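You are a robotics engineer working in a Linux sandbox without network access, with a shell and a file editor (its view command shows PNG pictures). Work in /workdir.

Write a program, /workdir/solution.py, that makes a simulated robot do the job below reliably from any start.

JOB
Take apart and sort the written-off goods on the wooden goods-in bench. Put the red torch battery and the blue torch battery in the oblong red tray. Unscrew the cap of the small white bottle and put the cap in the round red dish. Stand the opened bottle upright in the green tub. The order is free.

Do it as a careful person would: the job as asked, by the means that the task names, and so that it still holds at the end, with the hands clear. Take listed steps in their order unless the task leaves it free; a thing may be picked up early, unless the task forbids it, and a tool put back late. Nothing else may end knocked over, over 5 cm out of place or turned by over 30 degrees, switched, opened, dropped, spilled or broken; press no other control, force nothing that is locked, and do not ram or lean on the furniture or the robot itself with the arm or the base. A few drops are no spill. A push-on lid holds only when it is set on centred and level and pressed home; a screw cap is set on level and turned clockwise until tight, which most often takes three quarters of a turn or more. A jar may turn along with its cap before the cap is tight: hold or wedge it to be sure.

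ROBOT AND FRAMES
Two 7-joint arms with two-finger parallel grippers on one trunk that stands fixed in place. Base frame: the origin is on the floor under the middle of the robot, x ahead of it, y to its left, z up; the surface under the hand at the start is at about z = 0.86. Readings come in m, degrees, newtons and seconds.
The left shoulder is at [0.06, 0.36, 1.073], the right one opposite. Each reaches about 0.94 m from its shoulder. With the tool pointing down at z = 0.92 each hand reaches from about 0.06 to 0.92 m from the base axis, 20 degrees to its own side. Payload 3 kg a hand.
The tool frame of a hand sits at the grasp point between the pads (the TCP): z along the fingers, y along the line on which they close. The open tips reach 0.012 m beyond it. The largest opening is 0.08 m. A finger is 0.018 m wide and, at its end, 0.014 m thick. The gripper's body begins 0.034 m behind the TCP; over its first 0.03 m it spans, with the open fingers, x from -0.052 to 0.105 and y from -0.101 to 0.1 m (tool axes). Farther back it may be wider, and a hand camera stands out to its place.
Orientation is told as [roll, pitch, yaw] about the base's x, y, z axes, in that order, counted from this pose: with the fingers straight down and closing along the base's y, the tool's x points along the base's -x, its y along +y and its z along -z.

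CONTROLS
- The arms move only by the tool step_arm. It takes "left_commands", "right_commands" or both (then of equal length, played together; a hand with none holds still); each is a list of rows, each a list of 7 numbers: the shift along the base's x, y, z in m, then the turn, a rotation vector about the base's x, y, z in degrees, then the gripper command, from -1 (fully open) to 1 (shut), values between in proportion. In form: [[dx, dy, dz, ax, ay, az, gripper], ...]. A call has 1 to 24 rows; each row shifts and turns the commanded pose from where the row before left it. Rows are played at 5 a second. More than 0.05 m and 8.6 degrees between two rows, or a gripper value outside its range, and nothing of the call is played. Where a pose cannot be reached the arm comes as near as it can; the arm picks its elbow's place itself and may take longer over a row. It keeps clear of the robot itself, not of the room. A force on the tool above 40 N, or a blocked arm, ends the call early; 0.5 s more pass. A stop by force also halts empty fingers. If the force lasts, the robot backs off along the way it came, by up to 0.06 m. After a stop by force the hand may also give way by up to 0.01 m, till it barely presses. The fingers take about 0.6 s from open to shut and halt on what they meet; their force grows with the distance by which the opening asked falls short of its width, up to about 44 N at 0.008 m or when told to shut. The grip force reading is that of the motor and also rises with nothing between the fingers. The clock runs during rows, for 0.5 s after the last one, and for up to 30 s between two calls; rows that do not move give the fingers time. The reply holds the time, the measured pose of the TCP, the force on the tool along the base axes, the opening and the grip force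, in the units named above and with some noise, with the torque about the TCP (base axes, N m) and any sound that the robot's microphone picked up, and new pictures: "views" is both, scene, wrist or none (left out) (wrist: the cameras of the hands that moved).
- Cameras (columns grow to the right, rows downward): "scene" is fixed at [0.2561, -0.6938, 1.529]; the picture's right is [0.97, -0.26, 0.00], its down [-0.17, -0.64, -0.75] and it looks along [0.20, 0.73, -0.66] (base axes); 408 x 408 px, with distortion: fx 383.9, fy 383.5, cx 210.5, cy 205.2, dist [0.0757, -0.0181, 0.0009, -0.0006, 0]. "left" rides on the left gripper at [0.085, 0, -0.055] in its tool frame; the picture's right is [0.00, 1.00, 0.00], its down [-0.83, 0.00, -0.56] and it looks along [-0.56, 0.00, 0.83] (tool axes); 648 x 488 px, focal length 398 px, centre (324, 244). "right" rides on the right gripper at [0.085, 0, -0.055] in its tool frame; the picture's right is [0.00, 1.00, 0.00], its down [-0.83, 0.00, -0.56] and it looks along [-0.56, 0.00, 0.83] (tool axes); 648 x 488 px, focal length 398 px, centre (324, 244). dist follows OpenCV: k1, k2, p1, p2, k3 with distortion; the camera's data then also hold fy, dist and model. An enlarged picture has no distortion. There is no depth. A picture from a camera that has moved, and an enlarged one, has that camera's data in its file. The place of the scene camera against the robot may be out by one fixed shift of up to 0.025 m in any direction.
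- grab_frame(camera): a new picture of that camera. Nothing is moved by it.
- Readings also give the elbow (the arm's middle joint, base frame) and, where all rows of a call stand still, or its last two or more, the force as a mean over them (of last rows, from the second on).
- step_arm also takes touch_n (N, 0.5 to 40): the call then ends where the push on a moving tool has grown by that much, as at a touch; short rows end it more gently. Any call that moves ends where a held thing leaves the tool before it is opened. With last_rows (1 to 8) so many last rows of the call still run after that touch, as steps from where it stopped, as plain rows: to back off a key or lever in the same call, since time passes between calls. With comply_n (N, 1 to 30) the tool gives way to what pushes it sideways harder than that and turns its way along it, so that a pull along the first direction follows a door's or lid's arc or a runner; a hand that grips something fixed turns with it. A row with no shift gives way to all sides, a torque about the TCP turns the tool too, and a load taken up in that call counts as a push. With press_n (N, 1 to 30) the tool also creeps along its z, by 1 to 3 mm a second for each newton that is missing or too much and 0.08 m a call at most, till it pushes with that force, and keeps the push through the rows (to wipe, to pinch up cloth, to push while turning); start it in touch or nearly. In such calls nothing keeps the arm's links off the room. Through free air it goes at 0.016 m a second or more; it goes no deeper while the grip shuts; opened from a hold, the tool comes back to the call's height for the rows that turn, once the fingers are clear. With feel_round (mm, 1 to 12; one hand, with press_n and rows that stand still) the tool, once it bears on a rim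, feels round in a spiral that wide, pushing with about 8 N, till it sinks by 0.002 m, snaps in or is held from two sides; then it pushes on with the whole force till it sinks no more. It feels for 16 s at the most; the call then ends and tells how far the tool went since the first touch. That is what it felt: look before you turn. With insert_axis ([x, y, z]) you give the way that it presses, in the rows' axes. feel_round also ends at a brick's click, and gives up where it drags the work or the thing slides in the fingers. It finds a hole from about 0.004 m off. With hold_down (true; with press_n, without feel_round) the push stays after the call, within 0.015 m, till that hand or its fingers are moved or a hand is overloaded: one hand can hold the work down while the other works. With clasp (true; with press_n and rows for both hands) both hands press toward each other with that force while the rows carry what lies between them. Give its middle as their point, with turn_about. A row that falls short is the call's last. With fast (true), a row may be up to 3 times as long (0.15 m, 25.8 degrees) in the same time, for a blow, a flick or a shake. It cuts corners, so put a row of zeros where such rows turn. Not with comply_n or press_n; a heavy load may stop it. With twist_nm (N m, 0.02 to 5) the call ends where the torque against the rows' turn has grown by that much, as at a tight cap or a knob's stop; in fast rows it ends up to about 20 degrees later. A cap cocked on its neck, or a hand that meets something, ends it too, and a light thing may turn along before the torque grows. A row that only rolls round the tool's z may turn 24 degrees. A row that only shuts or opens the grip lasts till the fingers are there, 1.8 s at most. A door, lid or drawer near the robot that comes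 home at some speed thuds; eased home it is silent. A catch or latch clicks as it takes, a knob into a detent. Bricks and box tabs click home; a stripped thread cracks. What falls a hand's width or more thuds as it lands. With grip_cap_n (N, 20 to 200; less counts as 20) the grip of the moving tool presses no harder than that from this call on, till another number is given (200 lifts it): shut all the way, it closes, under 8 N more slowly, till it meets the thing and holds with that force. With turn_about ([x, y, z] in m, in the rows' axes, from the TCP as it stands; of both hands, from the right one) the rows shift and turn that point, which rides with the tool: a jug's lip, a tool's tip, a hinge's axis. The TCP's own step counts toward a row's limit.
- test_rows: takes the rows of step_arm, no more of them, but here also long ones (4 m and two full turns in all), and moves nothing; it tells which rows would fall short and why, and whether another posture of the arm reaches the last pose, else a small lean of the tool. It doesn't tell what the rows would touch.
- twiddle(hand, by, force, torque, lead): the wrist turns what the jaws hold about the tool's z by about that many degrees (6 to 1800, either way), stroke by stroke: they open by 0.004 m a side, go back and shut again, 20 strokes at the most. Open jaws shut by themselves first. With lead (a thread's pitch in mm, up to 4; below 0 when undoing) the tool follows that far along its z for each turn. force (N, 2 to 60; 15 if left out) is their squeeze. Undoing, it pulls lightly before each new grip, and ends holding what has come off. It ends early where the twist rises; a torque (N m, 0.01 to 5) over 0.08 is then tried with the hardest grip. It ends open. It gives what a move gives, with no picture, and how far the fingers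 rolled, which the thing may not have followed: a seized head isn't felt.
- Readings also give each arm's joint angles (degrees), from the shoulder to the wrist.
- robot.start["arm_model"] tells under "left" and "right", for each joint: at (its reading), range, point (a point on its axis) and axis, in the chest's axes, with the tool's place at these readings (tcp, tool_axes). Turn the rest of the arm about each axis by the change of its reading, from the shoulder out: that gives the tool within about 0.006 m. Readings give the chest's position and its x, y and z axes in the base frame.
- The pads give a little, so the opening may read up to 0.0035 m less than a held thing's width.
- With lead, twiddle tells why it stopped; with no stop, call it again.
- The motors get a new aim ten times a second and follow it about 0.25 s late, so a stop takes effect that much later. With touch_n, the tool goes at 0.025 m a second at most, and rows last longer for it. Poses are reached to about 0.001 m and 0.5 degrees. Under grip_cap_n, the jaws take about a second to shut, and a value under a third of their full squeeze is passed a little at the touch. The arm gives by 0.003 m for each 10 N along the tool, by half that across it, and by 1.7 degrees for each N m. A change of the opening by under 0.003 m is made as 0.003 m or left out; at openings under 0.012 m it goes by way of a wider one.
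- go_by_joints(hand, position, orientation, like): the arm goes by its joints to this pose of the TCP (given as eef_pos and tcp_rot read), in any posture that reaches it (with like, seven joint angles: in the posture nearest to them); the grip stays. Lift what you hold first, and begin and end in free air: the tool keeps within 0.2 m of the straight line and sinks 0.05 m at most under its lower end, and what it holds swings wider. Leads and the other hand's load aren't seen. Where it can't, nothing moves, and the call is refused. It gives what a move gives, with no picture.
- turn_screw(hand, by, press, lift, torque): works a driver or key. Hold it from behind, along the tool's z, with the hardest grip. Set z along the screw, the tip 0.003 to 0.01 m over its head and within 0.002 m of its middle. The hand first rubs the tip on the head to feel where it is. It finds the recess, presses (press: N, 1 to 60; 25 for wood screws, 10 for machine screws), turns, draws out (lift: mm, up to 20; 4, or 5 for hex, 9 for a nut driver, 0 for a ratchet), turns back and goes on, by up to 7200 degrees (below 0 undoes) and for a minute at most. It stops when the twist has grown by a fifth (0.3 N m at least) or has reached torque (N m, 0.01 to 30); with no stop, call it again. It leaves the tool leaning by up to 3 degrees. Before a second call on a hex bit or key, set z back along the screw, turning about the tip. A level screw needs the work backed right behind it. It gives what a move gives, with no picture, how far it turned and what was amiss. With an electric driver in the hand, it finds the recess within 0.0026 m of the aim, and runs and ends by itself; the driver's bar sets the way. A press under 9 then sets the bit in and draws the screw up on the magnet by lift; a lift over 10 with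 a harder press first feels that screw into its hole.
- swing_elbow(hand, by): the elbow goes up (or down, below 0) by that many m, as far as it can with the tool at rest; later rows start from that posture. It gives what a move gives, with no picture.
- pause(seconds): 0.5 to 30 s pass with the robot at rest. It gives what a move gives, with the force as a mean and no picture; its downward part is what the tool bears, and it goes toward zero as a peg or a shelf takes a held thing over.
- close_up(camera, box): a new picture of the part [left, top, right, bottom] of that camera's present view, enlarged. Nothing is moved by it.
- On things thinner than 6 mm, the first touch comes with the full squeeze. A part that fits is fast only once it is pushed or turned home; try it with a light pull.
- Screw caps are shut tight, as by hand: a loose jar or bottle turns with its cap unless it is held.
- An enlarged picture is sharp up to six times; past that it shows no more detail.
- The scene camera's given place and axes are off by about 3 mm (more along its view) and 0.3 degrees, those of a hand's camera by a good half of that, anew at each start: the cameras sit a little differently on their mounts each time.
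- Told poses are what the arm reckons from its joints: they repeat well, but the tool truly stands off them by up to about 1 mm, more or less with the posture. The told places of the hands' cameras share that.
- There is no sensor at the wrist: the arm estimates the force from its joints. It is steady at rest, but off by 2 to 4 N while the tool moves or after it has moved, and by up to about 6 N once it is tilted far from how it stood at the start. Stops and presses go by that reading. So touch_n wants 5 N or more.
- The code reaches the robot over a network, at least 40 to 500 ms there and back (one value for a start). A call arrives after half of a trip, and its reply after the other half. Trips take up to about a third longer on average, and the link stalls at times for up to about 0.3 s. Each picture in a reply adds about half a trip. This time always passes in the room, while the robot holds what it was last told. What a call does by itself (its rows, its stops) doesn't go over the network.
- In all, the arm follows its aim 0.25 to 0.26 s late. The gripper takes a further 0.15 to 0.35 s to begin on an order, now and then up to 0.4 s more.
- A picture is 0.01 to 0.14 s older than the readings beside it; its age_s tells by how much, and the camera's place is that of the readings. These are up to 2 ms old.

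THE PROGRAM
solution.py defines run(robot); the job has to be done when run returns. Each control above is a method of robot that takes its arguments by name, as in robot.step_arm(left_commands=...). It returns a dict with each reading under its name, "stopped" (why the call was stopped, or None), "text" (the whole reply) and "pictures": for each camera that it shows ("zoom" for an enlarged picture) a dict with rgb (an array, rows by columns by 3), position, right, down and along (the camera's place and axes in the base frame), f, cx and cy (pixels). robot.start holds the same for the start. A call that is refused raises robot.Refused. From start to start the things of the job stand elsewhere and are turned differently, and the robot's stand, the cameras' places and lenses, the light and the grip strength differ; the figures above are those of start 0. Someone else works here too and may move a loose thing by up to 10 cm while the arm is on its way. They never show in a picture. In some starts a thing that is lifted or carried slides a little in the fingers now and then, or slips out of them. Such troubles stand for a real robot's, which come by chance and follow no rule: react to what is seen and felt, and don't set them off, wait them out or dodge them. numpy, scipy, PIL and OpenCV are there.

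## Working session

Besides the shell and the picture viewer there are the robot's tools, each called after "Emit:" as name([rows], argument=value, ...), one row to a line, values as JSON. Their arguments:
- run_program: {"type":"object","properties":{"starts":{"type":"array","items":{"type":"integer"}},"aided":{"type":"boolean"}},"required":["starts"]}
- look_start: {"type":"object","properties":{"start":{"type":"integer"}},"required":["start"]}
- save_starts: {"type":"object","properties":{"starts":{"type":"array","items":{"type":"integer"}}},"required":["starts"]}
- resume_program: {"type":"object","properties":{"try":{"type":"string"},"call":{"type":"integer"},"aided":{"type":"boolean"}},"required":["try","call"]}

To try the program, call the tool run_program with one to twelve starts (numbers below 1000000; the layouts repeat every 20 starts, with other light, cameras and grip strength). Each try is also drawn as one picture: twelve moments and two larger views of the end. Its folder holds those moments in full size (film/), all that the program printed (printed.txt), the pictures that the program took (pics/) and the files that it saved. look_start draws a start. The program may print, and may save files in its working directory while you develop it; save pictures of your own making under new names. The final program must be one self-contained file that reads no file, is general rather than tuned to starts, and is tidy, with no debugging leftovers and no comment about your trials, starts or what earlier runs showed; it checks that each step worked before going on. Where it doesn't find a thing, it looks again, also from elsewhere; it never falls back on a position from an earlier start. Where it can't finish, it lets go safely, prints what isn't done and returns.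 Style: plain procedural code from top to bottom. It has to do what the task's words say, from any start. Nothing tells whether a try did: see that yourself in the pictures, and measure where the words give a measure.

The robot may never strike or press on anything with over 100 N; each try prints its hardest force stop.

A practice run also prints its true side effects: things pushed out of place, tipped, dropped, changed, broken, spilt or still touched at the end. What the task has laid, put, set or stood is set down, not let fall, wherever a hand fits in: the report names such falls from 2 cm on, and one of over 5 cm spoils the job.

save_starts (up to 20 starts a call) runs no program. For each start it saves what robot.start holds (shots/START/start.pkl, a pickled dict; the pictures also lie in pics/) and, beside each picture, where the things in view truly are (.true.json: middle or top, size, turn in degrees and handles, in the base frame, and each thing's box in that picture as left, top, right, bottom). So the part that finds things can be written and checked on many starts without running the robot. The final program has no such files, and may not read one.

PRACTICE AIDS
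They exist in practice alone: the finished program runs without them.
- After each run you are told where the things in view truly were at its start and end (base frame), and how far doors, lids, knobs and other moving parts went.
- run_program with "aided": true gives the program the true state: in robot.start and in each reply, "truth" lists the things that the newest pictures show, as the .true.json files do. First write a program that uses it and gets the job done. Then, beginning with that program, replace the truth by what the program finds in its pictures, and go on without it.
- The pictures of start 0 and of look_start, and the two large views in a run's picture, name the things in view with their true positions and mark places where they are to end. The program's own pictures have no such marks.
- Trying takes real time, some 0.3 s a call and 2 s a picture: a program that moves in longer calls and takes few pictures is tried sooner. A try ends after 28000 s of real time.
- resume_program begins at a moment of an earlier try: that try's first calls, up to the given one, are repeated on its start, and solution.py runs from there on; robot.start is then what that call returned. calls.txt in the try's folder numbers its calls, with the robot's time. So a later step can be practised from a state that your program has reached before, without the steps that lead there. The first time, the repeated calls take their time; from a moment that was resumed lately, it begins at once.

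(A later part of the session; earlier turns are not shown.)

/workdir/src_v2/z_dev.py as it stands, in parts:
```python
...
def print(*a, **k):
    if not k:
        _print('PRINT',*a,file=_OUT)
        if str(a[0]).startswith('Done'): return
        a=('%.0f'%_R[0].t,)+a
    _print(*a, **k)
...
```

```bash
cd /workdir && sed -n 1,52p runs/012_start12/dev.txt | sed -e 's/  */ /g' | cut -c1-200; python3 - <<'E'
import pickle,numpy as np
L=pickle.load(open('/workdir/runs/012_start12/log.pkl','rb'))
for i in range(72,90):
    w,r=L[i]
    print(i,w,r.get('time'),'L',r.get('left_eef_pos'),r.get('left_tcp_rot'),r.get('left_contact_force'),r.get('left_gripper_width'),'R',r.get('right_eef_pos'),r.get('right_contact_force'),r.get('right_gripper_width'), r.get('left_elbow'))
print(L[80][1]['text'])
E
```

```text
PRINT scenario ('bottle', 'at', 0.0, 0.0, 0.075, 0, 45)
1 3.0 find>park>travel R [0.3303, -0.4202, 1.2491] yaw 0 F [0.0, 2.7, 0.2] w 0.08 g 0.2 q [10, -51, -13, 134, -10, 96, 1] 
2 5.2 find>travel L [0.3296, 0.2201, 1.2694] yaw 0 F [0.8, -2.0, 0.1] w 0.08 g 0.0 q [9, -40, 10, 124, 9, 103, 18] 
5 8.4 find>park>travel L [0.33, 0.4203, 1.2503] yaw 0 F [0.2, -0.6, -0.2] w 0.08 g 0.0 q [3, -50, -9, 134, -7, 96, -3] 
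6 10.3 find>travel R [0.3293, -0.2198, 1.2706] yaw 0 F [-0.6, 3.5, 0.4] w 0.08 g 0.0 q [15, -39, 6, 124, 7, 102, 21] 
 note tray [0.528 0.399 0.882] U 0.82 err [-2 -1 0] tilt 0
 note tray -
 note dish [ 0.547 -0.1495 0.8775] U 0.75 
 note dish [ 0.544 -0.1505 0.8775] U 0.95 
 note tub -
 note tub [ 0.713 -0.1505 0.8895] U 0.95 
 note bottle [0.564 0.051 0.909] U 0.87 err [-6 1 0] tilt 0
 note bottle -
 note blue battery [0.585 0.21 0.8892] U 0.87 err [-5 0 -1] tilt 0
 note blue battery -
 note red battery [0.466 0.199 0.8892] U 0.78 err [-4 -1 -1] tilt 0
 note red battery -
9 18.9 fetch>pick>travel R [0.5649, 0.0516, 1.07] yaw 0 F [-0.7, 0.9, 0.1] w 0.08 g 0.1 q [21, 20, 21, 94, -7, 68, 44] 
 track bottle [0.5695 0.051 0.909 ] U 0.97 err [0 1 0] tilt 0 off 5.5
12 21.4 fetch>pick>aim R [0.569, 0.051, 1.07] yaw 0 F [-0.5, 2.2, 0.7] w 0.0699 g 0.1 q [21, 20, 21, 93, -7, 68, 43] 
13 25.4 fetch>pick>come_down R [0.5695, 0.0514, 0.9888] yaw 0 F [-0.7, 3.4, -0.1] w 0.0699 g 0.1 q [22, 24, 20, 100, -10, 58, 44] 
 track bottle [0.5675 0.0515 0.909 ] U 0.73 err [-2 2 0] tilt 0 off 2.1
16 27.4 fetch>pick>aim R [0.5675, 0.0516, 0.9886] yaw 0 F [-0.5, 2.9, -1.4] w 0.0699 g 0.0 q [22, 24, 20, 100, -9, 58, 45] 
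17 29.6 fetch>pick>come_down R [0.5678, 0.0515, 0.9535] yaw 0 F [-0.9, 3.1, 0.2] w 0.0699 g 0.0 q [22, 26, 19, 102, -10, 54, 46] 
20 33.3 fetch>pick>close_on R [0.5678, 0.0515, 0.9538] yaw 0 F [-0.9, 3.0, 0.2] w 0.0435 g 21.7 q [22, 26, 19, 102, -10, 54, 46] 
22 35.6 fetch>pick>rise R [0.567, 0.0515, 1.02] yaw 0 F [0.1, 3.2, 0.4] w 0.0357 g 0.0 q [22, 22, 20, 98, -8, 61, 44] STOP stopped in row 4 (right hand): the held thing left the tool; the commanded 
PRINT Mishap: the bottle slipped out of the right hand.
24 41.8 find>park>travel R [0.3309, -0.4205, 1.2499] yaw 0 F [1.0, 3.0, -0.7] w 0.08 g 0.1 q [3, -50, -9, 134, -7, 96, -3] 
25 44.4 find>travel L [0.4663, 0.1709, 1.2105] yaw 0 F [0.1, 0.9, 0.4] w 0.08 g 0.0 q [10, -18, 12, 116, 5, 86, 21] 
 note bottle [0.5665 0.052 0.909 ] U 0.93 err [-5 2 0] tilt 0
28 49.1 fetch>park>travel L [0.3302, 0.42, 1.2502] yaw 0 F [-0.8, -3.4, 0.9] w 0.08 g 0.1 q [2, -50, -9, 134, -6, 96, -4] 
29 54.3 fetch>pick>travel R [0.5665, 0.052, 1.0694] yaw 0 F [1.1, 3.4, 1.3] w 0.08 g 0.1 q [20, 20, 22, 94, -8, 68, 44] 
 track bottle [0.5705 0.0515 0.909 ] U 0.95 err [-1 2 0] tilt 0 off 4.0
32 58.1 fetch>pick>aim R [0.5706, 0.0525, 1.0693] yaw 0 F [0.3, 2.4, 0.2] w 0.069 g 0.0 q [20, 20, 22, 93, -8, 68, 44] 
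33 62.0 fetch>pick>come_down R [0.5707, 0.0509, 0.9881] yaw 0 F [0.1, 2.2, 1.3] w 0.069 g 0.1 q [20, 24, 21, 100, -10, 58, 44] 
 track bottle [0.5695 0.052 0.909 ] U 0.72 err [-2 2 0] tilt 0 off 1.1
36 64.0 fetch>pick>aim R [0.5698, 0.051, 0.9879] yaw 0 F [-0.3, 2.3, 0.8] w 0.069 g 0.0 q [21, 24, 21, 99, -10, 58, 45] 
37 66.0 fetch>pick>come_down R [0.5697, 0.0524, 0.9521] yaw 0 F [-0.4, 3.6, -0.8] w 0.069 g 0.2 q [21, 27, 20, 101, -11, 54, 46] 
40 69.8 fetch>pick>close_on R [0.5698, 0.0523, 0.9525] yaw 0 F [-0.5, 3.5, -0.8] w 0.0435 g 22.4 q [21, 27, 20, 101, -11, 54, 46] 
42 72.9 fetch>pick>rise R [0.5691, 0.0522, 1.0727] yaw 0 F [-0.3, 2.9, -1.0] w 0.0435 g 22.1 q [21, 20, 21, 93, -8, 69, 44] 
43 73.9 hand_over>hand_over>travel R [0.5647, 0.0509, 1.1234] yaw 0 F [0.1, 3.2, -0.8] w 0.0435 g 21.9 q [21, 18, 22, 88, -7, 75, 43] 
44 77.0 hand_over>turn_level>travel L [0.5642, 0.3515, 1.1747] yaw -90 F [-1.1, -1.0, -1.1] w 0.08 g 0.0 q [28, -12, -25, 115, -5, 76, -85] 
45 80.4 hand_over>hand_over>turn_level L [0.5645, 0.2703, 1.1344] yaw -7 F [-0.5, -0.8, -0.1] w 0.08 g 0.1 q [26, 6, -42, 126, 83, 105, -132] 
46 82.1 sort_bottle>hand_over>hand_over L [0.5638, 0.1117, 1.0558] yaw -5 F [1.5, 0.0, 0.2] w 0.08 g 0.0 q [39, 13, -36, 130, 98, 93, -140] 
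47 82.9 sort_bottle>hand_over>hand_over R [0.5645, 0.0512, 1.1245] yaw 0 F [1.2, 2.8, -2.0] w 0.0435 g 21.5 q [21, 18, 22, 88, -6, 75, 43] 
48 85.9 sort_bottle>hand_over>hand_over L [0.5632, 0.0524, 1.0545] yaw -174 F [0.7, -1.5, 0.5] w 0.08 g 0.0 q [42, 14, -31, 128, 104, 88, -140] 
49 88.5 hand_over>hand_over>close_on L [0.5637, 0.053, 1.0544] yaw -88 F [1.2, -2.1, -0.7] w 0.0499 g 24.5 q [42, 14, -31, 128, 104, 88, -140] 
51 90.5 sort_bottle>unscrew L [0.5638, 0.053, 1.0544] yaw -72 F [1.0, -2.1, -0.9] w 0.0499 g 24.6 q [42, 14, -31, 128, 104, 88, -140] 
52 115.5 sort_bottle>unscrew R [0.5631, 0.0516, 1.133] yaw -110 F [-0.5, 3.2, -1.2] w 0.0432 g 22.1 q [-2, 23, 50, 87, -18, 78, -200] ## fingers rolled: -430.0 ## strokes: 3 STOP it has come off its t
53 117.7 sort_bottle>unscrew R [0.5626, 0.0518, 1.1642] yaw -110 F [2.6, 2.4, -0.7] w 0.0432 g 21.8 q [0, 23, 50, 82, -18, 82, -200] 
54 123.1 put>look_into>travel R [0.5515, -0.0828, 1.1518] yaw 84 F [-0.8, 2.2, -0.4] w 0.0432 g 21.7 q [-3, 0, 33, 106, 0, 73, -54] 
55 126.1 put>look_into>travel R [0.5449, -0.1499, 1.1463] yaw 1 F [-1.0, 4.3, 0.0] w 0.0432 g 21.9 q [-7, -7, 29, 114, 3, 72, 20] 
72 sort_bottle>take_top>travel 149.1 L [0.5632, 0.0513, 1.0548] [28.5, -89.7, -118.5] [0.8, 0.3, -1.3] 0.0505 R [0.5644, 0.0502, 1.1942] [0.4, 3.4, 0.3] 0.08 [0.1971, 0.2929, 1.362]
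73 take_top>see_in_holder>see_in_holder 150.1 L [0.5633, 0.0516, 1.0548] [30.0, -89.7, -119.9] [0.2, 0.2, -1.2] 0.0505 R [0.5642, 0.0504, 1.1944] [0.3, 3.7, -1.0] 0.08 [0.1971, 0.2929, 1.362]
74 take_top>see_in_holder>see_in_holder None L None None None None R None None None None
75 sort_bottle>take_top 151.3 L [0.5632, 0.0517, 1.0548] [30.1, -89.7, -120.1] [0.1, 0.0, -1.4] 0.0505 R [0.5632, 0.053, 1.1556] [-0.6, 3.3, -0.4] 0.0679 [0.1971, 0.2929, 1.362]
76 sort_bottle>take_top 153.3 L [0.5632, 0.0517, 1.0548] [30.2, -89.7, -120.2] [0.4, -0.1, -1.1] 0.0505 R [0.5632, 0.0535, 1.1258] [0.4, 3.2, 1.3] 0.0679 [0.1971, 0.2929, 1.362]
77 sort_bottle>take_top>close_on 156.1 L [0.5634, 0.052, 1.0547] [32.4, -89.8, -122.3] [0.8, 0.5, -0.7] 0.0505 R [0.5633, 0.0532, 1.1253] [0.0, 3.4, 1.7] 0.0371 [0.1971, 0.2929, 1.362]
78 sort_bottle>take_top>close_on 157.2 L [0.5634, 0.052, 1.0547] [31.8, -89.8, -121.7] [0.9, 0.5, -0.7] 0.0505 R [0.5633, 0.0532, 1.1253] [-0.1, 3.4, 1.7] 0.0371 [0.1971, 0.2929, 1.362]
79 sort_bottle>release_body 159.0 L [0.5672, 0.055, 1.055] [-89.0, -88.8, -0.8] [12.8, 3.2, -1.0] 0.0786 R [0.5585, 0.0548, 1.1255] [-11.8, 0.9, 1.4] 0.0368 [0.1987, 0.293, 1.3611]
80 sort_bottle>park>turn_down 160.3 L [0.5603, 0.0786, 1.0554] [1.8, -86.8, -91.9] [-0.5, -3.7, -2.2] 0.0798 R [0.551, 0.0746, 1.1266] [2.7, 5.1, 1.6] 0.0368 [0.189, 0.3069, 1.3681]
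81 sort_bottle>park>turn_down 161.9 L [0.5607, 0.0772, 1.0552] [4.0, -87.0, -94.1] [-0.6, -3.3, -3.0] 0.0798 R [0.5515, 0.0732, 1.1263] [0.8, 5.4, 0.3] 0.0365 [0.1899, 0.3061, 1.3681]
82 sort_bottle>park>turn_down 163.0 L [0.5551, 0.0935, 1.0552] [6.6, -85.7, -96.8] [-3.2, -2.9, -2.4] 0.08 R [0.5468, 0.0882, 1.1262] [5.3, 4.9, 1.8] 0.0368 [0.183, 0.3161, 1.3719]
83 sort_bottle>park>turn_down 164.6 L [0.555, 0.0925, 1.0556] [8.4, -86.2, -98.8] [-1.2, -3.6, -1.7] 0.0798 R [0.5466, 0.0877, 1.1266] [2.8, 3.6, 0.5] 0.0365 [0.1849, 0.315, 1.3709]
84 sort_bottle>park>turn_down 165.9 L [0.5493, 0.1075, 1.0557] [8.3, -85.6, -98.8] [-2.9, -3.5, -3.1] 0.0798 R [0.5422, 0.1017, 1.127] [4.4, 6.2, 1.8] 0.0365 [0.1801, 0.3229, 1.374]
85 sort_bottle>park>turn_down 167.5 L [0.5493, 0.1069, 1.0559] [8.2, -85.8, -98.8] [-3.0, -3.9, -2.3] 0.0798 R [0.5421, 0.1012, 1.1271] [4.0, 5.5, 1.1] 0.0365 [0.1811, 0.3229, 1.3741]
86 sort_bottle>park>turn_down 168.7 L [0.5445, 0.1236, 1.056] [6.7, -84.4, -97.3] [-2.0, -2.1, 0.0] 0.0798 R [0.5365, 0.115, 1.1274] [1.1, 2.5, -0.2] 0.0357 [0.1741, 0.331, 1.378]
87 sort_bottle>park>turn_down 170.3 L [0.5435, 0.122, 1.0564] [6.2, -85.6, -97.1] [0.2, -1.0, -1.6] 0.0795 R [0.537, 0.1142, 1.1274] [-0.1, 1.8, -1.3] 0.0354 [0.1771, 0.3302, 1.3761]
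88 sort_bottle>park>turn_down 171.7 L [0.5431, 0.1822, 1.057] [-120.9, -90.0, 30.1] [1.2, -2.2, 1.2] 0.0795 R [0.537, 0.1142, 1.1274] [0.2, 2.0, -1.0] 0.0354 [0.19, 0.3409, 1.3719]
89 sort_bottle>park>turn_down 173.2 L [0.565, 0.2711, 1.1346] [-36.1, -90.0, -54.7] [1.0, -3.3, -0.5] 0.0795 R [0.5371, 0.1141, 1.1274] [0.5, 2.7, -0.7] 0.0354 [0.1739, 0.369, 1.379]
time: 160.3
left_eef_pos: [0.5603, 0.0786, 1.0554]
left_tcp_rot: [1.8, -86.8, -91.9]
left_contact_force: [-0.5, -3.7, -2.2]
left_moment: [0.01, -0.23, -0.01]
left_gripper_width: 0.0798
left_grasp_force: 0.9
left_joint angles: [40.4, 11.7, -31.6, 129.2, 98.8, 86.1, -138.8]
left_elbow: [0.189, 0.3069, 1.3681]
right_eef_pos: [0.551, 0.0746, 1.1266]
right_tcp_rot: [1.4, -0.2, 0.8]
right_contact_force: [2.7, 5.1, 1.6]
right_moment: [-0.32, 0.07, -0.09]
right_gripper_width: 0.0368
right_grasp_force: 25.8
right_joint angles: [7.9, 21.2, 40.3, 87.6, -13.1, 75.1, 48.6]
right_elbow: [0.224, -0.2829, 1.345]
left joints allow a turn about the tool's z of: [70.0, -250.0]
chest position: [-0.0003, 0.0001, 1.073]
chest axes: [[1.0, 0.0, 0.0001], [0.0, 1.0, -0.0003], [-0.0001, 0.0003, 1.0]]
stops so far: 1, the hardest at 53 N
stopped in row 3 (right hand): the force on the tool passed its limit at 53 N (the readings are from after the stop); the commanded pose is now the measured one
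```

View /workdir/runs/012_start12/film/06_146s.png

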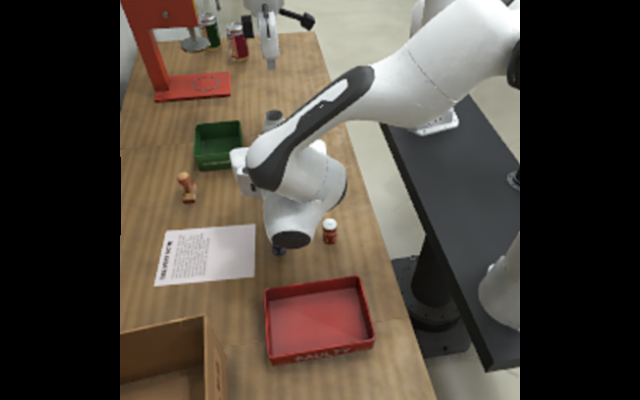

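```bash
cd /workdir && sed -n 74,84p runs/012_start12/calls.txt | cut -c1-200; cat > solution.py <<'E'
import numpy as np, cv2
def show(r):
    print({k:r[k] for k in ('time','left_eef_pos','left_contact_force','left_moment','left_gripper_width','left_grasp_force','right_eef_pos','right_contact_force','right_moment','right_gripper_width','stopped')})
    for t in r.get('truth',[]):
        if 'bottle' in t['name']: print('   ',t)
def shots(robot,tag):
    ims=[]
    for cam in ('left','right'):
        r=robot.grab_frame(camera=cam); ims.append(r['pictures'][cam]['rgb'])
        for t in r.get('truth',[]):
            if 'bottle' in t['name']: print('   ',cam,t)
    cv2.imwrite(tag+'.png',np.hstack(ims)[...,::-1])
def run(robot):
    show(robot.start)
    shots(robot,'a')
    for g in (-0.35,-0.5,-0.7,-1):
        r=robot.step_arm(left_commands=[[0]*6+[g]]*2); r=robot.pause(seconds=0.5); show(r)
    shots(robot,'b')
E
```

```text
74 150.2 s grab_frame
75 151.3 s step_arm
76 153.3 s step_arm
77 156.1 s step_arm
78 157.2 s pause
79 159.0 s step_arm
80 160.3 s step_arm
81 161.9 s pause
82 163.0 s step_arm
83 164.6 s pause
84 165.9 s step_arm
```

Emit:
resume_program(try="012_start12", call=78, aided=true)

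```text
start 12: the program ran to its end; ended at 170 s after 12 calls; force stops 0; side effects: pill bottle is still touched; picture: runs/013_start12/film.png
truly, at the start (base frame, m): torch battery middle [0.47, 0.2, 0.89], turned 180.0 degrees; faulty goods tray top [0.53, 0.4, 0.864], turned 180.0 degrees; torch battery middle [0.59, 0.21, 0.89], turned 180.0 degrees; pill bottle middle [0.57, 0.05, 0.908], turned 180.0 degrees; ball dish top [0.55, -0.15, 0.864], turned 180.0 degrees; food waste tub top [0.72, -0.15, 0.863], turned 180.0 degrees; faulty goods tray middle [0.53, 0.4, 0.882], turned 180.0 degrees; lid middle [0.57, 0.05, 0.95], turned 180.0 degrees; ball dish middle [0.55, -0.15, 0.878], turned 180.0 degrees; food waste tub middle [0.72, -0.15, 0.89], turned 180.0 degrees; rubber stamp middle [0.8, 0.0, 0.899], turned -90.0 degrees; delivery note middle [0.75, 0.19, 0.86], turned -94.0 degrees; can press ram middle [0.769, -0.5, 1.091], slid to 0.0 (shut 0.0, open 0.105)
truly, at the end (base frame, m): torch battery middle [0.47, 0.2, 0.89], turned 180.0 degrees; faulty goods tray top [0.53, 0.4, 0.864], turned 180.0 degrees; torch battery middle [0.59, 0.21, 0.89], turned 180.0 degrees; pill bottle middle [0.558, 0.054, 1.081], turned -163.0 degrees; ball dish top [0.55, -0.149, 0.864], turned 179.0 degrees; food waste tub top [0.72, -0.15, 0.863], turned 180.0 degrees; lid middle [0.551, -0.147, 0.873], turned -29.0 degrees; ball dish middle [0.55, -0.149, 0.878], turned 179.0 degrees; rubber stamp middle [0.8, 0.0, 0.899], turned -90.0 degrees; delivery note middle [0.75, 0.19, 0.86], turned -94.0 degrees; food waste tub middle [0.72, -0.15, 0.89], turned 180.0 degrees; faulty goods tray middle [0.53, 0.4, 0.882], turned 180.0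 degrees
truly, parts that move: can press ram slides from 0 (shut) to 105 (open) mm: 0 at the start, 0 to 0 on the way, 0 at the end
033, 1.129]}
    right {'name': 'pill bottle', 'centre': [0.564, 0.053, 1.081], 'size': [0.052, 0.052, 0.096], 'yaw': -160.0, 'tilt': 0, 'foot_top_z': [1.033, 1.129]}
{'time': 160.0, 'left_eef_pos': [0.5639, 0.0523, 1.0548], 'left_contact_force': [3.0, 0.8, -1.3], 'left_moment': [-0.18, 0.03, -0.14], 'left_gripper_width': 0.0534, 'left_grasp_force': 0.0, 'right_eef_pos': [0.5628, 0.0531, 1.1252], 'right_contact_force': [-3.0, 3.5, 1.1], 'right_moment': [-0.6, -0.14, 0.01], 'right_gripper_width': 0.0371, 'stopped': None}
    {'name': 'pill bottle', 'centre': [0.563, 0.053, 1.081], 'size': [0.052, 0.052, 0.096], 'yaw': -160.0, 'tilt': 0, 'foot_top_z': [1.032, 1.129]}
{'time': 162.5, 'left_eef_pos': [0.565, 0.0528, 1.0547], 'left_contact_force': [5.9, 1.0, -1.4], 'left_moment': [-0.24, 0.28, -0.12], 'left_gripper_width': 0.0597, 'left_grasp_force': 0.0, 'right_eef_pos': [0.5619, 0.0536, 1.1252], 'right_contact_force': [-7.0, 4.2, 1.1], 'right_moment': [-0.75, -0.19, 0.0], 'right_gripper_width': 0.0371, 'stopped': None}
    {'name': 'pill bottle', 'centre': [0.561, 0.054, 1.08], 'size': [0.052, 0.052, 0.096], 'yaw': -161.0, 'tilt': 1, 'foot_top_z': [1.032, 1.129]}
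{'time': 165.6, 'left_eef_pos': [0.5673, 0.0539, 1.0547], 'left_contact_force': [5.7, -0.1, -0.7], 'left_moment': [-0.29, 0.34, -0.15], 'left_gripper_width': 0.0676, 'left_grasp_force': 0.1, 'right_eef_pos': [0.5618, 0.0539, 1.1252], 'right_contact_force': [-6.5, 3.8, 0.9], 'right_moment': [-0.48, -0.15, 0.01], 'right_gripper_width': 0.0371, 'stopped': None}
    {'name': 'pill bottle', 'centre': [0.56, 0.054, 1.081], 'size': [0.052, 0.052, 0.096], 'yaw': -161.0, 'tilt': 2, 'foot_top_z': [1.031, 1.13]}
{'time': 169.3, 'left_eef_pos': [0.5705, 0.0549, 1.0547], 'left_contact_force': [6.2, 0.7, -1.8], 'left_moment': [-0.26, 0.23, -0.1], 'left_gripper_width': 0.0795, 'left_grasp_force': 0.1, 'right_eef_pos': [0.5616, 0.0541, 1.1254], 'right_contact_force': [-6.9, 2.5, 0.9], 'right_moment': [-0.36, -0.18, 0.07], 'right_gripper_width': 0.0368, 'stopped': None}
    {'name': 'pill bottle', 'centre': [0.558, 0.054, 1.081], 'size': [0.052, 0.052, 0.096], 'yaw': -163.0, 'tilt': 3, 'foot_top_z': [1.031, 1.131]}
    left {'name': 'pill bottle', 'centre': [0.558, 0.054, 1.081], 'size': [0.052, 0.052, 0.096], 'yaw': -163.0, 'tilt': 3, 'foot_top_z': [1.031, 1.131]}
    right {'name': 'pill bottle', 'centre': [0.558, 0.054, 1.081], 'size': [0.052, 0.052, 0.096], 'yaw': -163.0, 'tilt': 3, 'foot_top_z': [1.031, 1.131]}
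```

```bash
cd /workdir && cat runs/013_start12/printed.txt | head -5 | cut -c1-400; python3 -c "
import cv2,numpy as np
a=cv2.imread('runs/013_start12/a.png');b=cv2.imread('runs/013_start12/b.png');cv2.imwrite('v/m.png',np.vstack([a,b]))"
```

```text
{'time': 157.2, 'left_eef_pos': [0.5635, 0.052, 1.0549], 'left_contact_force': [0.9, 0.5, -0.7], 'left_moment': [-0.19, -0.11, -0.17], 'left_gripper_width': 0.0505, 'left_grasp_force': 29.4, 'right_eef_pos': [0.5632, 0.0529, 1.1254], 'right_contact_force': [-0.1, 3.4, 1.7], 'right_moment': [-0.62, -0.12, -0.07], 'right_gripper_width': 0.0371, 'stopped': None}
    {'name': 'pill bottle', 'centre': [0.564, 0.053, 1.081], 'size': [0.052, 0.052, 0.096], 'yaw': -160.0, 'tilt': 0, 'foot_top_z': [1.033, 1.129]}
    left {'name': 'pill bottle', 'centre': [0.564, 0.053, 1.081], 'size': [0.052, 0.052, 0.096], 'yaw': -160.0, 'tilt': 0, 'foot_top_z': [1.033, 1.129]}
    right {'name': 'pill bottle', 'centre': [0.564, 0.053, 1.081], 'size': [0.052, 0.052, 0.096], 'yaw': -160.0, 'tilt': 0, 'foot_top_z': [1.033, 1.129]}
{'time': 160.0, 'left_eef_pos': [0.5639, 0.0523, 1.0548], 'left_contact_force': [3.0, 0.8, -1.3], 'left_moment': [-0.18, 0.03, -0.14], 'left_gripper_width': 0.0534, 'left_grasp_force': 0.0, 'right_eef_pos': [0.5628, 0.0531, 1.1252], 'right_contact_force': [-3.0, 3.5, 1.1], 'right_moment': [-0.6, -0.14, 0.01], 'right_gripper_width': 0.0371, 'stopped': None}
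```

View /workdir/v/m.png

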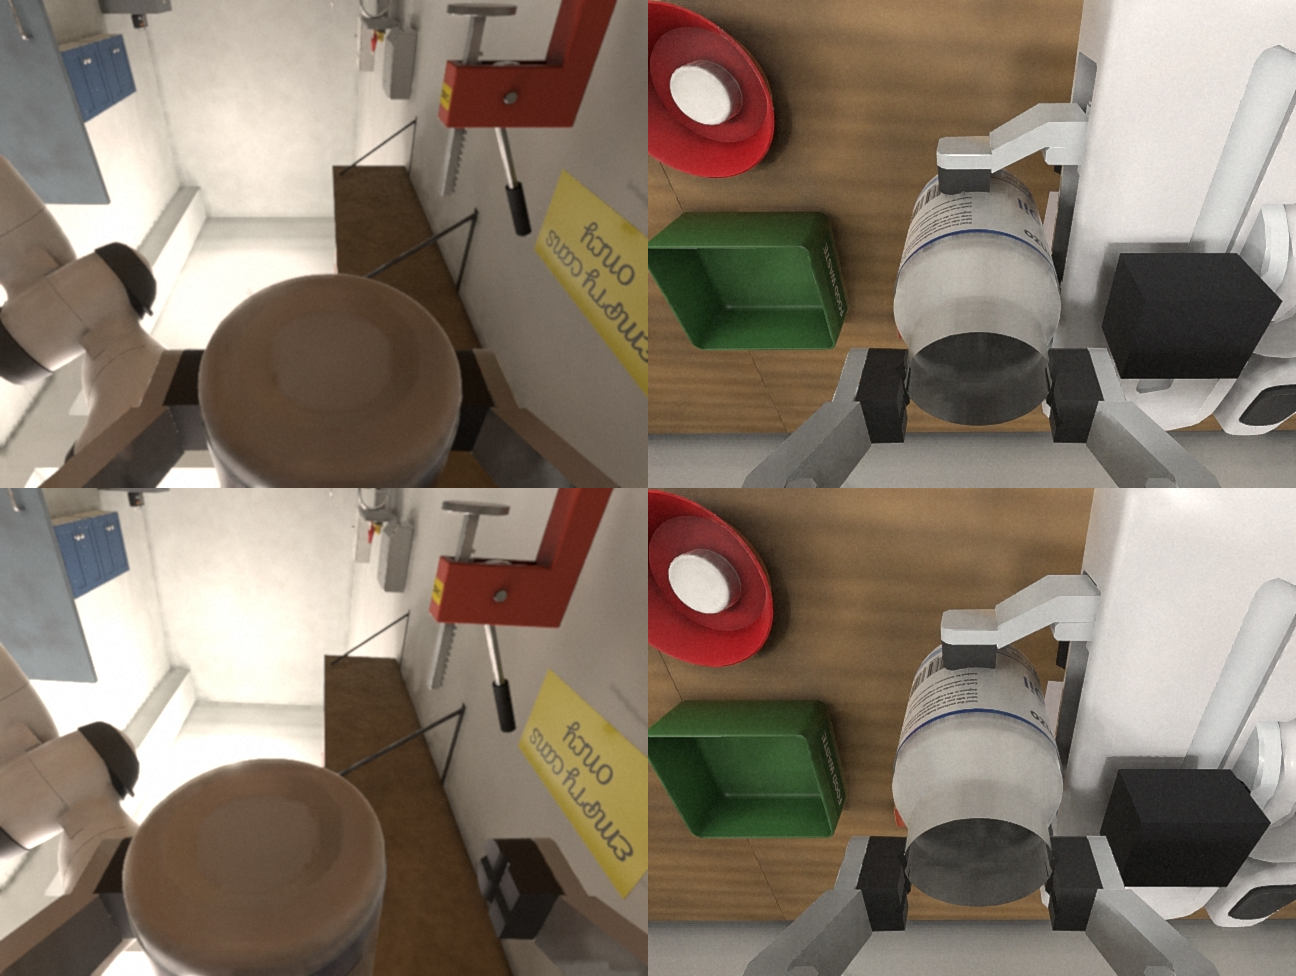

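```bash
cd /workdir && python3 - <<'E'
import pickle,glob,numpy as np
for f in sorted(glob.glob('runs/0*/log.pkl')):
    if f<'runs/004': continue
    try: L=pickle.load(open(f,'rb'))
    except Exception as e: continue
    out=[]
    for i,(w,r) in enumerate(L):
        if 'left_contact_force' not in r: continue
        if w.endswith('release_body') or (w.endswith('let_go') and not L[i-1][0].endswith('let_go')):
            j=i-1
            while 'left_contact_force' not in L[j][1]: j-=1
            p=L[j][1]
            h=max(('left','right'),key=lambda h:r[h+'_gripper_width']-p[h+'_gripper_width'])
            d=np.array(r[h+'_contact_force'])-p[h+'_contact_force']
            if w.endswith('release_body'): out.append('REL w%.4f g%.0f dF %s dp %.1f'%(p[h+'_gripper_width'],p[h+'_grasp_force'],d.round(1),1000*np.linalg.norm(np.array(r[h+'_eef_pos'])-p[h+'_eef_pos'])))
    if out: print(f[5:-8],out)
E
```

```text
006_start4 ['REL w0.0486 g26 dF [0. 0. 0.] dp 0.0']
007_start2 ['REL w0.0495 g26 dF [-0.1 -0.2 -0.1] dp 0.0']
007_start6 ['REL w0.0488 g25 dF [-0.2  0.   1.2] dp 0.1']
007_start7 ['REL w0.0496 g27 dF [ 0.5 -0.6 -1. ] dp 0.5']
009_start10 ['REL w0.0485 g25 dF [0. 0. 0.] dp 0.0']
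009_start2 ['REL w0.0495 g28 dF [-0.2  2.6  0.5] dp 0.9']
009_start3 ['REL w0.0507 g27 dF [ 0.1  0.  -0.2] dp 0.1']
009_start5 ['REL w0.0490 g25 dF [-0.3  0.1  0. ] dp 0.0']
009_start8 ['REL w0.0498 g26 dF [ 0.1 -0.1  0. ] dp 0.0']
009_start9 ['REL w0.0499 g27 dF [-0.5  3.2 -0.4] dp 0.9']
010_start10 ['REL w0.0485 g25 dF [0.5 1.1 0. ] dp 0.0']
010_start11 ['REL w0.0487 g22 dF [1.6 1.2 3.6] dp 1.0']
010_start13 ['REL w0.0485 g23 dF [0.  0.2 0. ] dp 0.0']
010_start14 ['REL w0.0487 g27 dF [ 0.1 -0.3  0.1] dp 0.0']
010_start3 ['REL w0.0486 g25 dF [ 0.2  0.7 -0.1] dp 0.0']
010_start9 ['REL w0.0511 g28 dF [ 1.6  2.5 -0.8] dp 1.0']
011_start0 ['REL w0.0488 g25 dF [0.1 0.3 1.9] dp 0.0']
011_start1 ['REL w0.0485 g24 dF [ 0.  -0.2  0. ] dp 0.0']
011_start2 ['REL w0.0495 g50 dF [-0.3  0.5  1.5] dp 0.0']
011_start5 ['REL w0.0488 g22 dF [-0.1  0.  -0.1] dp 0.1']
011_start7 ['REL w0.0484 g26 dF [-0.4 -0.4  0. ] dp 0.0']
012_start0 ['REL w0.0484 g24 dF [0.4 0.7 0.1] dp 0.0']
012_start1 ['REL w0.0485 g25 dF [-0.1  0.   0. ] dp 0.0']
012_start12 ['REL w0.0505 g29 dF [11.9  2.7 -0.3] dp 4.9']
012_start2 ['REL w0.0503 g26 dF [-0.2 -0.1 -0.1] dp 0.1', 'REL w0.0499 g28 dF [1.3 2.4 0.3] dp 1.3']
012_start7 ['REL w0.0487 g23 dF [0.3 0.3 0. ] dp 0.0']
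```

```bash
cd /workdir && python3 - <<'E'
import pickle,glob,numpy as np
for f in sorted(glob.glob('runs/0*/log.pkl')):
    if f<'runs/006': continue
    try: L=pickle.load(open(f,'rb'))
    except Exception as e: continue
    out=[]
    def yaw(i,step):
        while 0<=i<len(L):
            for t in L[i][1].get('truth',[]) or []:
                if t['name']=='pill bottle' and 'centre' in t: return t['yaw'],i
            i+=step
    for i,(w,r) in enumerate(L):
        if 'fingers rolled' in r.get('text','') and 'left_gripper_width' in r:
            p=L[i-1][1]
            out.append('w %.4f->%.4f g %.0f->%.0f yaw %s -> %s %s'%(p['left_gripper_width'],r['left_gripper_width'],p['left_grasp_force'],r['left_grasp_force'],yaw(i-1,-1),yaw(i,1),[l for l in r['text'].split('\n') if 'rolled' in l]))
    if out: print(f[5:-8],*out)
E
cat > solution.py <<'E'
import numpy as np, cv2
def show(tag,r):
    b=[(t['centre'],t['yaw'],t['tilt']) for t in r.get('truth',[]) if 'bottle' in t['name']]
    print(tag,r['left_eef_pos'],r['left_contact_force'],r['left_gripper_width'],'R',r['right_eef_pos'],r['right_contact_force'],r['right_gripper_width'],b,(r['stopped'] or '')[:60])
def run(robot):
    show('open',robot.step_arm(left_commands=[[0]*6+[-1]]*2))
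    for a in (20,-40,40,-20):
        show('twist %d'%a,robot.step_arm(right_commands=[[0,0,0,0,0,a/10,1]]*10))
    for a in (0.008,-0.016,0.008):
        show('z %g'%a,robot.step_arm(left_commands=[[0,0,a/4,0,0,0,-1]]*4,touch_n=15))
E
```

```text
006_start4 w 0.0496->0.0486 g 25->25 yaw (180.0, 40) -> (-165.0, 41) ['fingers rolled: -400.0']
007_start2 w 0.0499->0.0491 g 23->24 yaw (179.0, 32) -> (-160.0, 33) ['fingers rolled: -400.0']
007_start6 w 0.0500->0.0488 g 25->25 yaw (-180.0, 32) -> (-162.0, 33) ['fingers rolled: -400.0']
007_start7 w 0.0496->0.0487 g 26->22 yaw (-180.0, 32) -> (-164.0, 33) ['fingers rolled: -400.0']
009_start10 w 0.0500->0.0485 g 25->25 yaw (180.0, 40) -> (-164.0, 41) ['fingers rolled: -400.0']
009_start2 w 0.0499->0.0491 g 23->25 yaw (-178.0, 117) -> (-161.0, 118) ['fingers rolled: -400.0']
009_start3 w 0.0503->0.0496 g 25->22 yaw (-180.0, 32) -> (-173.0, 33) ['fingers rolled: -400.0']
009_start5 w 0.0500->0.0486 g 22->22 yaw (-180.0, 32) -> (-164.0, 33) ['fingers rolled: -390.0']
009_start8 w 0.0501->0.0488 g 23->21 yaw (-180.0, 32) -> (-163.0, 33) ['fingers rolled: -400.0']
009_start9 w 0.0497->0.0490 g 25->20 yaw (-180.0, 32) -> (-164.0, 33) ['fingers rolled: -390.0']
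010_start10 w 0.0500->0.0485 g 25->25 yaw (180.0, 40) -> (-164.0, 41) ['fingers rolled: -400.0']
010_start13 w 0.0499->0.0485 g 24->23 yaw (-180.0, 32) -> (-164.0, 33) ['fingers rolled: -400.0']
010_start14 w 0.0499->0.0485 g 24->25 yaw (180.0, 32) -> (-164.0, 33) ['fingers rolled: -430.0']
010_start3 w 0.0503->0.0486 g 25->24 yaw (-180.0, 32) -> (-165.0, 33) ['fingers rolled: -400.0']
010_start9 w 0.0499->0.0499 g 25->24 yaw (180.0, 32) -> (180.0, 33) ['fingers rolled: -390.0']
011_start0 w 0.0497->0.0486 g 24->24 yaw (180.0, 32) -> (-165.0, 33) ['fingers rolled: -400.0']
011_start1 w 0.0500->0.0485 g 25->24 yaw (-180.0, 32) -> (-164.0, 33) ['fingers rolled: -400.0']
011_start2 w 0.0499->0.0499 g 24->23 yaw (180.0, 32) -> (180.0, 33) ['fingers rolled: -400.0'] w 0.0488->0.0488 g 46->46 yaw (180.0, 45) -> (180.0, 46) ['fingers rolled: -340.0']
011_start5 w 0.0504->0.0488 g 22->22 yaw (-180.0, 32) -> (-163.0, 33) ['fingers rolled: -390.0']
011_start7 w 0.0496->0.0484 g 25->26 yaw (179.0, 32) -> (-165.0, 33) ['fingers rolled: -400.0']
011_start8 w 0.0500->0.0489 g 22->23 yaw (-179.0, 32) -> (-163.0, 33) ['fingers rolled: -400.0']
012_start0 w 0.0497->0.0486 g 24->25 yaw (180.0, 31) -> (-165.0, 32) ['fingers rolled: -400.0']
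012_start1 w 0.0496->0.0485 g 25->26 yaw (-180.0, 31) -> (-164.0, 32) ['fingers rolled: -400.0']
012_start12 w 0.0499->0.0505 g 25->28 yaw (177.0, 51) -> (-160.0, 52) ['fingers rolled: -430.0']
012_start2 w 0.0499->0.0499 g 24->23 yaw (180.0, 31) -> (180.0, 32) ['fingers rolled: -400.0']
012_start7 w 0.0499->0.0487 g 25->26 yaw (180.0, 31) -> (-165.0, 32) ['fingers rolled: -400.0']
```

Emit:
resume_program(try="012_start12", call=78, aided=true)

```text
start 12: the program ran to its end; ended at 174 s after 8 calls; force stops 0; side effects: pill bottle is still touched; picture: runs/014_start12/film.png
truly, at the start (base frame, m): torch battery middle [0.47, 0.2, 0.89], turned 180.0 degrees; faulty goods tray top [0.53, 0.4, 0.864], turned 180.0 degrees; torch battery middle [0.59, 0.21, 0.89], turned 180.0 degrees; pill bottle middle [0.57, 0.05, 0.908], turned 180.0 degrees; ball dish top [0.55, -0.15, 0.864], turned 180.0 degrees; food waste tub top [0.72, -0.15, 0.863], turned 180.0 degrees; faulty goods tray middle [0.53, 0.4, 0.882], turned 180.0 degrees; lid middle [0.57, 0.05, 0.95], turned 180.0 degrees; ball dish middle [0.55, -0.15, 0.878], turned 180.0 degrees; food waste tub middle [0.72, -0.15, 0.89], turned 180.0 degrees; rubber stamp middle [0.8, 0.0, 0.899], turned -90.0 degrees; delivery note middle [0.75, 0.19, 0.86], turned -94.0 degrees; can press ram middle [0.769, -0.5, 1.091], slid to 0.0 (shut 0.0, open 0.105)
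truly, at the end (base frame, m): torch battery middle [0.47, 0.2, 0.89], turned 180.0 degrees; faulty goods tray top [0.53, 0.4, 0.864], turned 180.0 degrees; torch battery middle [0.59, 0.21, 0.89], turned 180.0 degrees; pill bottle middle [0.557, 0.054, 1.08], turned -165.0 degrees; ball dish top [0.55, -0.149, 0.864], turned 179.0 degrees; food waste tub top [0.72, -0.15, 0.863], turned 180.0 degrees; lid middle [0.551, -0.147, 0.873], turned -29.0 degrees; ball dish middle [0.55, -0.149, 0.878], turned 179.0 degrees; rubber stamp middle [0.8, 0.0, 0.899], turned -90.0 degrees; delivery note middle [0.75, 0.19, 0.86], turned -94.0 degrees; food waste tub middle [0.72, -0.15, 0.89], turned 180.0 degrees; faulty goods tray middle [0.53, 0.4, 0.882], turned 180.0 degrees
truly, parts that move: can press ram slides from 0 (shut) to 105 (open) mm: 0 at the start, 0 to 0 on the way, 0 at the end
open [0.5675, 0.055, 1.0551] [12.8, 3.2, -1.0] 0.0786 R [0.5587, 0.055, 1.1254] [-11.8, 0.8, 1.3] 0.0368 [([0.554, 0.055, 1.081], -162.0, 1)] 
twist 20 [0.5652, 0.0498, 1.056] [8.6, -5.8, 0.9] 0.0789 R [0.5592, 0.058, 1.1251] [-7.5, 9.1, 0.1] 0.0365 [([0.553, 0.057, 1.081], -145.0, 3)] 
twist -40 [0.5634, 0.0518, 1.0549] [1.1, 0.7, 0.3] 0.0795 R [0.5632, 0.054, 1.1253] [0.5, 2.3, -0.9] 0.0354 [([0.558, 0.056, 1.08], 175.0, 2)] 
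twist 40 [0.5634, 0.0518, 1.0549] [0.9, 0.4, 0.0] 0.0795 R [0.5633, 0.0536, 1.1254] [1.6, 2.0, -1.8] 0.0354 [([0.557, 0.051, 1.081], -145.0, 3)] 
twist -20 [0.5634, 0.0518, 1.0549] [0.7, -0.3, -0.1] 0.0795 R [0.5632, 0.0538, 1.1253] [0.2, 1.7, 0.2] 0.0354 [([0.557, 0.054, 1.08], -165.0, 2)] 
z 0.008 [0.5634, 0.0517, 1.0631] [0.4, -1.2, -0.8] 0.0795 R [0.5633, 0.0538, 1.1252] [0.2, 1.7, 0.2] 0.0354 [([0.557, 0.054, 1.08], -165.0, 2)] 
z -0.016 [0.5635, 0.0519, 1.0472] [-0.2, -0.8, 2.1] 0.0795 R [0.5632, 0.0538, 1.1252] [-0.1, 1.8, 0.7] 0.0354 [([0.557, 0.054, 1.08], -165.0, 2)] 
z 0.008 [0.5635, 0.0517, 1.0553] [0.4, -1.4, -0.9] 0.0795 R [0.5632, 0.0538, 1.1252] [-0.1, 1.8, 0.8] 0.0354 [([0.557, 0.054, 1.08], -165.0, 2)]
```

```bash
cd /workdir && cat > solution.py <<'E'
import numpy as np, cv2
def show(tag,r):
    b=[(t['centre'],t['yaw'],t['tilt']) for t in r.get('truth',[]) if 'bottle' in t['name']]
    print(tag,r['left_eef_pos'],r['left_contact_force'],r['left_gripper_width'],r['left_grasp_force'],'R',r['right_eef_pos'],r['right_contact_force'],r['right_gripper_width'],b,(r['stopped'] or '')[:60])
def run(robot):
    show('firm',robot.step_arm(left_commands=[[0]*6+[1]]*2,grip_cap_n=200))
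    r=robot.twiddle(hand='right', by=-720, force=25, torque=2, lead=-3); show('tw',r); print(r['text'][-500:])
    show('p',robot.pause(seconds=0.5))
    show('open',robot.step_arm(left_commands=[[0]*6+[-0.45]]*2))
E
```

```text
(no output)
```

Emit:
resume_program(try="012_start12", call=50, aided=true)

```text
start 12: the program ran to its end; ended at 118 s after 4 calls; force stops 0; side effects: pill bottle tipped; pill bottle/cap is still touched; pill bottle was dropped, not set down; picture: runs/015_start12/film.png
truly, at the start (base frame, m): torch battery middle [0.47, 0.2, 0.89], turned 180.0 degrees; faulty goods tray top [0.53, 0.4, 0.864], turned 180.0 degrees; torch battery middle [0.59, 0.21, 0.89], turned 180.0 degrees; pill bottle middle [0.57, 0.05, 0.908], turned 180.0 degrees; ball dish top [0.55, -0.15, 0.864], turned 180.0 degrees; food waste tub top [0.72, -0.15, 0.863], turned 180.0 degrees; faulty goods tray middle [0.53, 0.4, 0.882], turned 180.0 degrees; lid middle [0.57, 0.05, 0.95], turned 180.0 degrees; ball dish middle [0.55, -0.15, 0.878], turned 180.0 degrees; food waste tub middle [0.72, -0.15, 0.89], turned 180.0 degrees; rubber stamp middle [0.8, 0.0, 0.899], turned -90.0 degrees; delivery note middle [0.75, 0.19, 0.86], turned -94.0 degrees; can press ram middle [0.769, -0.5, 1.091], slid to 0.0 (shut 0.0, open 0.105)
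truly, at the end (base frame, m): torch battery middle [0.47, 0.2, 0.89], turned 180.0 degrees; faulty goods tray top [0.53, 0.4, 0.864], turned 180.0 degrees; torch battery middle [0.59, 0.21, 0.89], turned 180.0 degrees; pill bottle middle [0.595, 0.037, 0.911], turned -179.0 degrees; ball dish top [0.55, -0.15, 0.864], turned 180.0 degrees; food waste tub top [0.72, -0.15, 0.863], turned 180.0 degrees; lid middle [0.565, 0.05, 1.133], turned -138.0 degrees; ball dish middle [0.55, -0.15, 0.878], turned 180.0 degrees; rubber stamp middle [0.8, 0.0, 0.899], turned -90.0 degrees; delivery note middle [0.75, 0.19, 0.86], turned -94.0 degrees; food waste tub middle [0.72, -0.15, 0.89], turned 180.0 degrees; faulty goods tray middle [0.53, 0.4, 0.882], turned 180.0 degrees
truly, parts that move: can press ram slides from 0 (shut) to 105 (open) mm: 0 at the start, 0 to 0 on the way, 0 at the end
firm [0.5637, 0.053, 1.0539] [3.1, -2.5, -0.9] 0.0487 49.5 R [0.5638, 0.0511, 1.1241] [-2.8, 4.2, -1.3] 0.0435 [([0.565, 0.05, 1.08], 177.0, 1)] 
tw [0.5639, 0.0526, 1.0552] [-0.4, -1.0, -1.7] 0.0487 48.6 R [0.5643, 0.0494, 1.1345] [-1.4, 2.3, -2.4] 0.0432 [([0.564, 0.05, 1.081], 177.0, 0)] it has come off its thread and is still held
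]
right_eef_pos: [0.5643, 0.0494, 1.1345]
right_tcp_rot: [-0.7, -0.3, -109.8]
right_contact_force: [-1.4, 2.3, -2.4]
right_moment: [-0.38, -0.27, -0.19]
right_gripper_width: 0.0432
right_grasp_force: 21.5
right_joint angles: [-1.4, 24.0, 50.3, 85.9, -18.0, 79.3, -200.3]
right_elbow: [0.238, -0.3011, 1.34]
chest position: [-0.0002, -0.0002, 1.073]
chest axes: [[1.0, 0.0, 0.0], [0.0, 1.0, 0.0], [0.0, 0.0, 1.0]]
fingers rolled: -430.0
strokes: 3
stopped: it has come off its thread and is still held
p [0.5639, 0.0526, 1.0552] [-0.3, -1.0, -1.6] 0.0487 48.7 R [0.5644, 0.0494, 1.1345] [-1.3, 2.2, -2.4] 0.0432 [([0.564, 0.05, 1.081], 177.0, 0)] 
open [0.5639, 0.0526, 1.0553] [-0.4, -1.0, -0.7] 0.0577 0.0 R [0.5644, 0.0494, 1.1345] [-1.4, 2.3, -2.4] 0.0432 [([0.593, 0.038, 0.911], -179.0, 36)]
```

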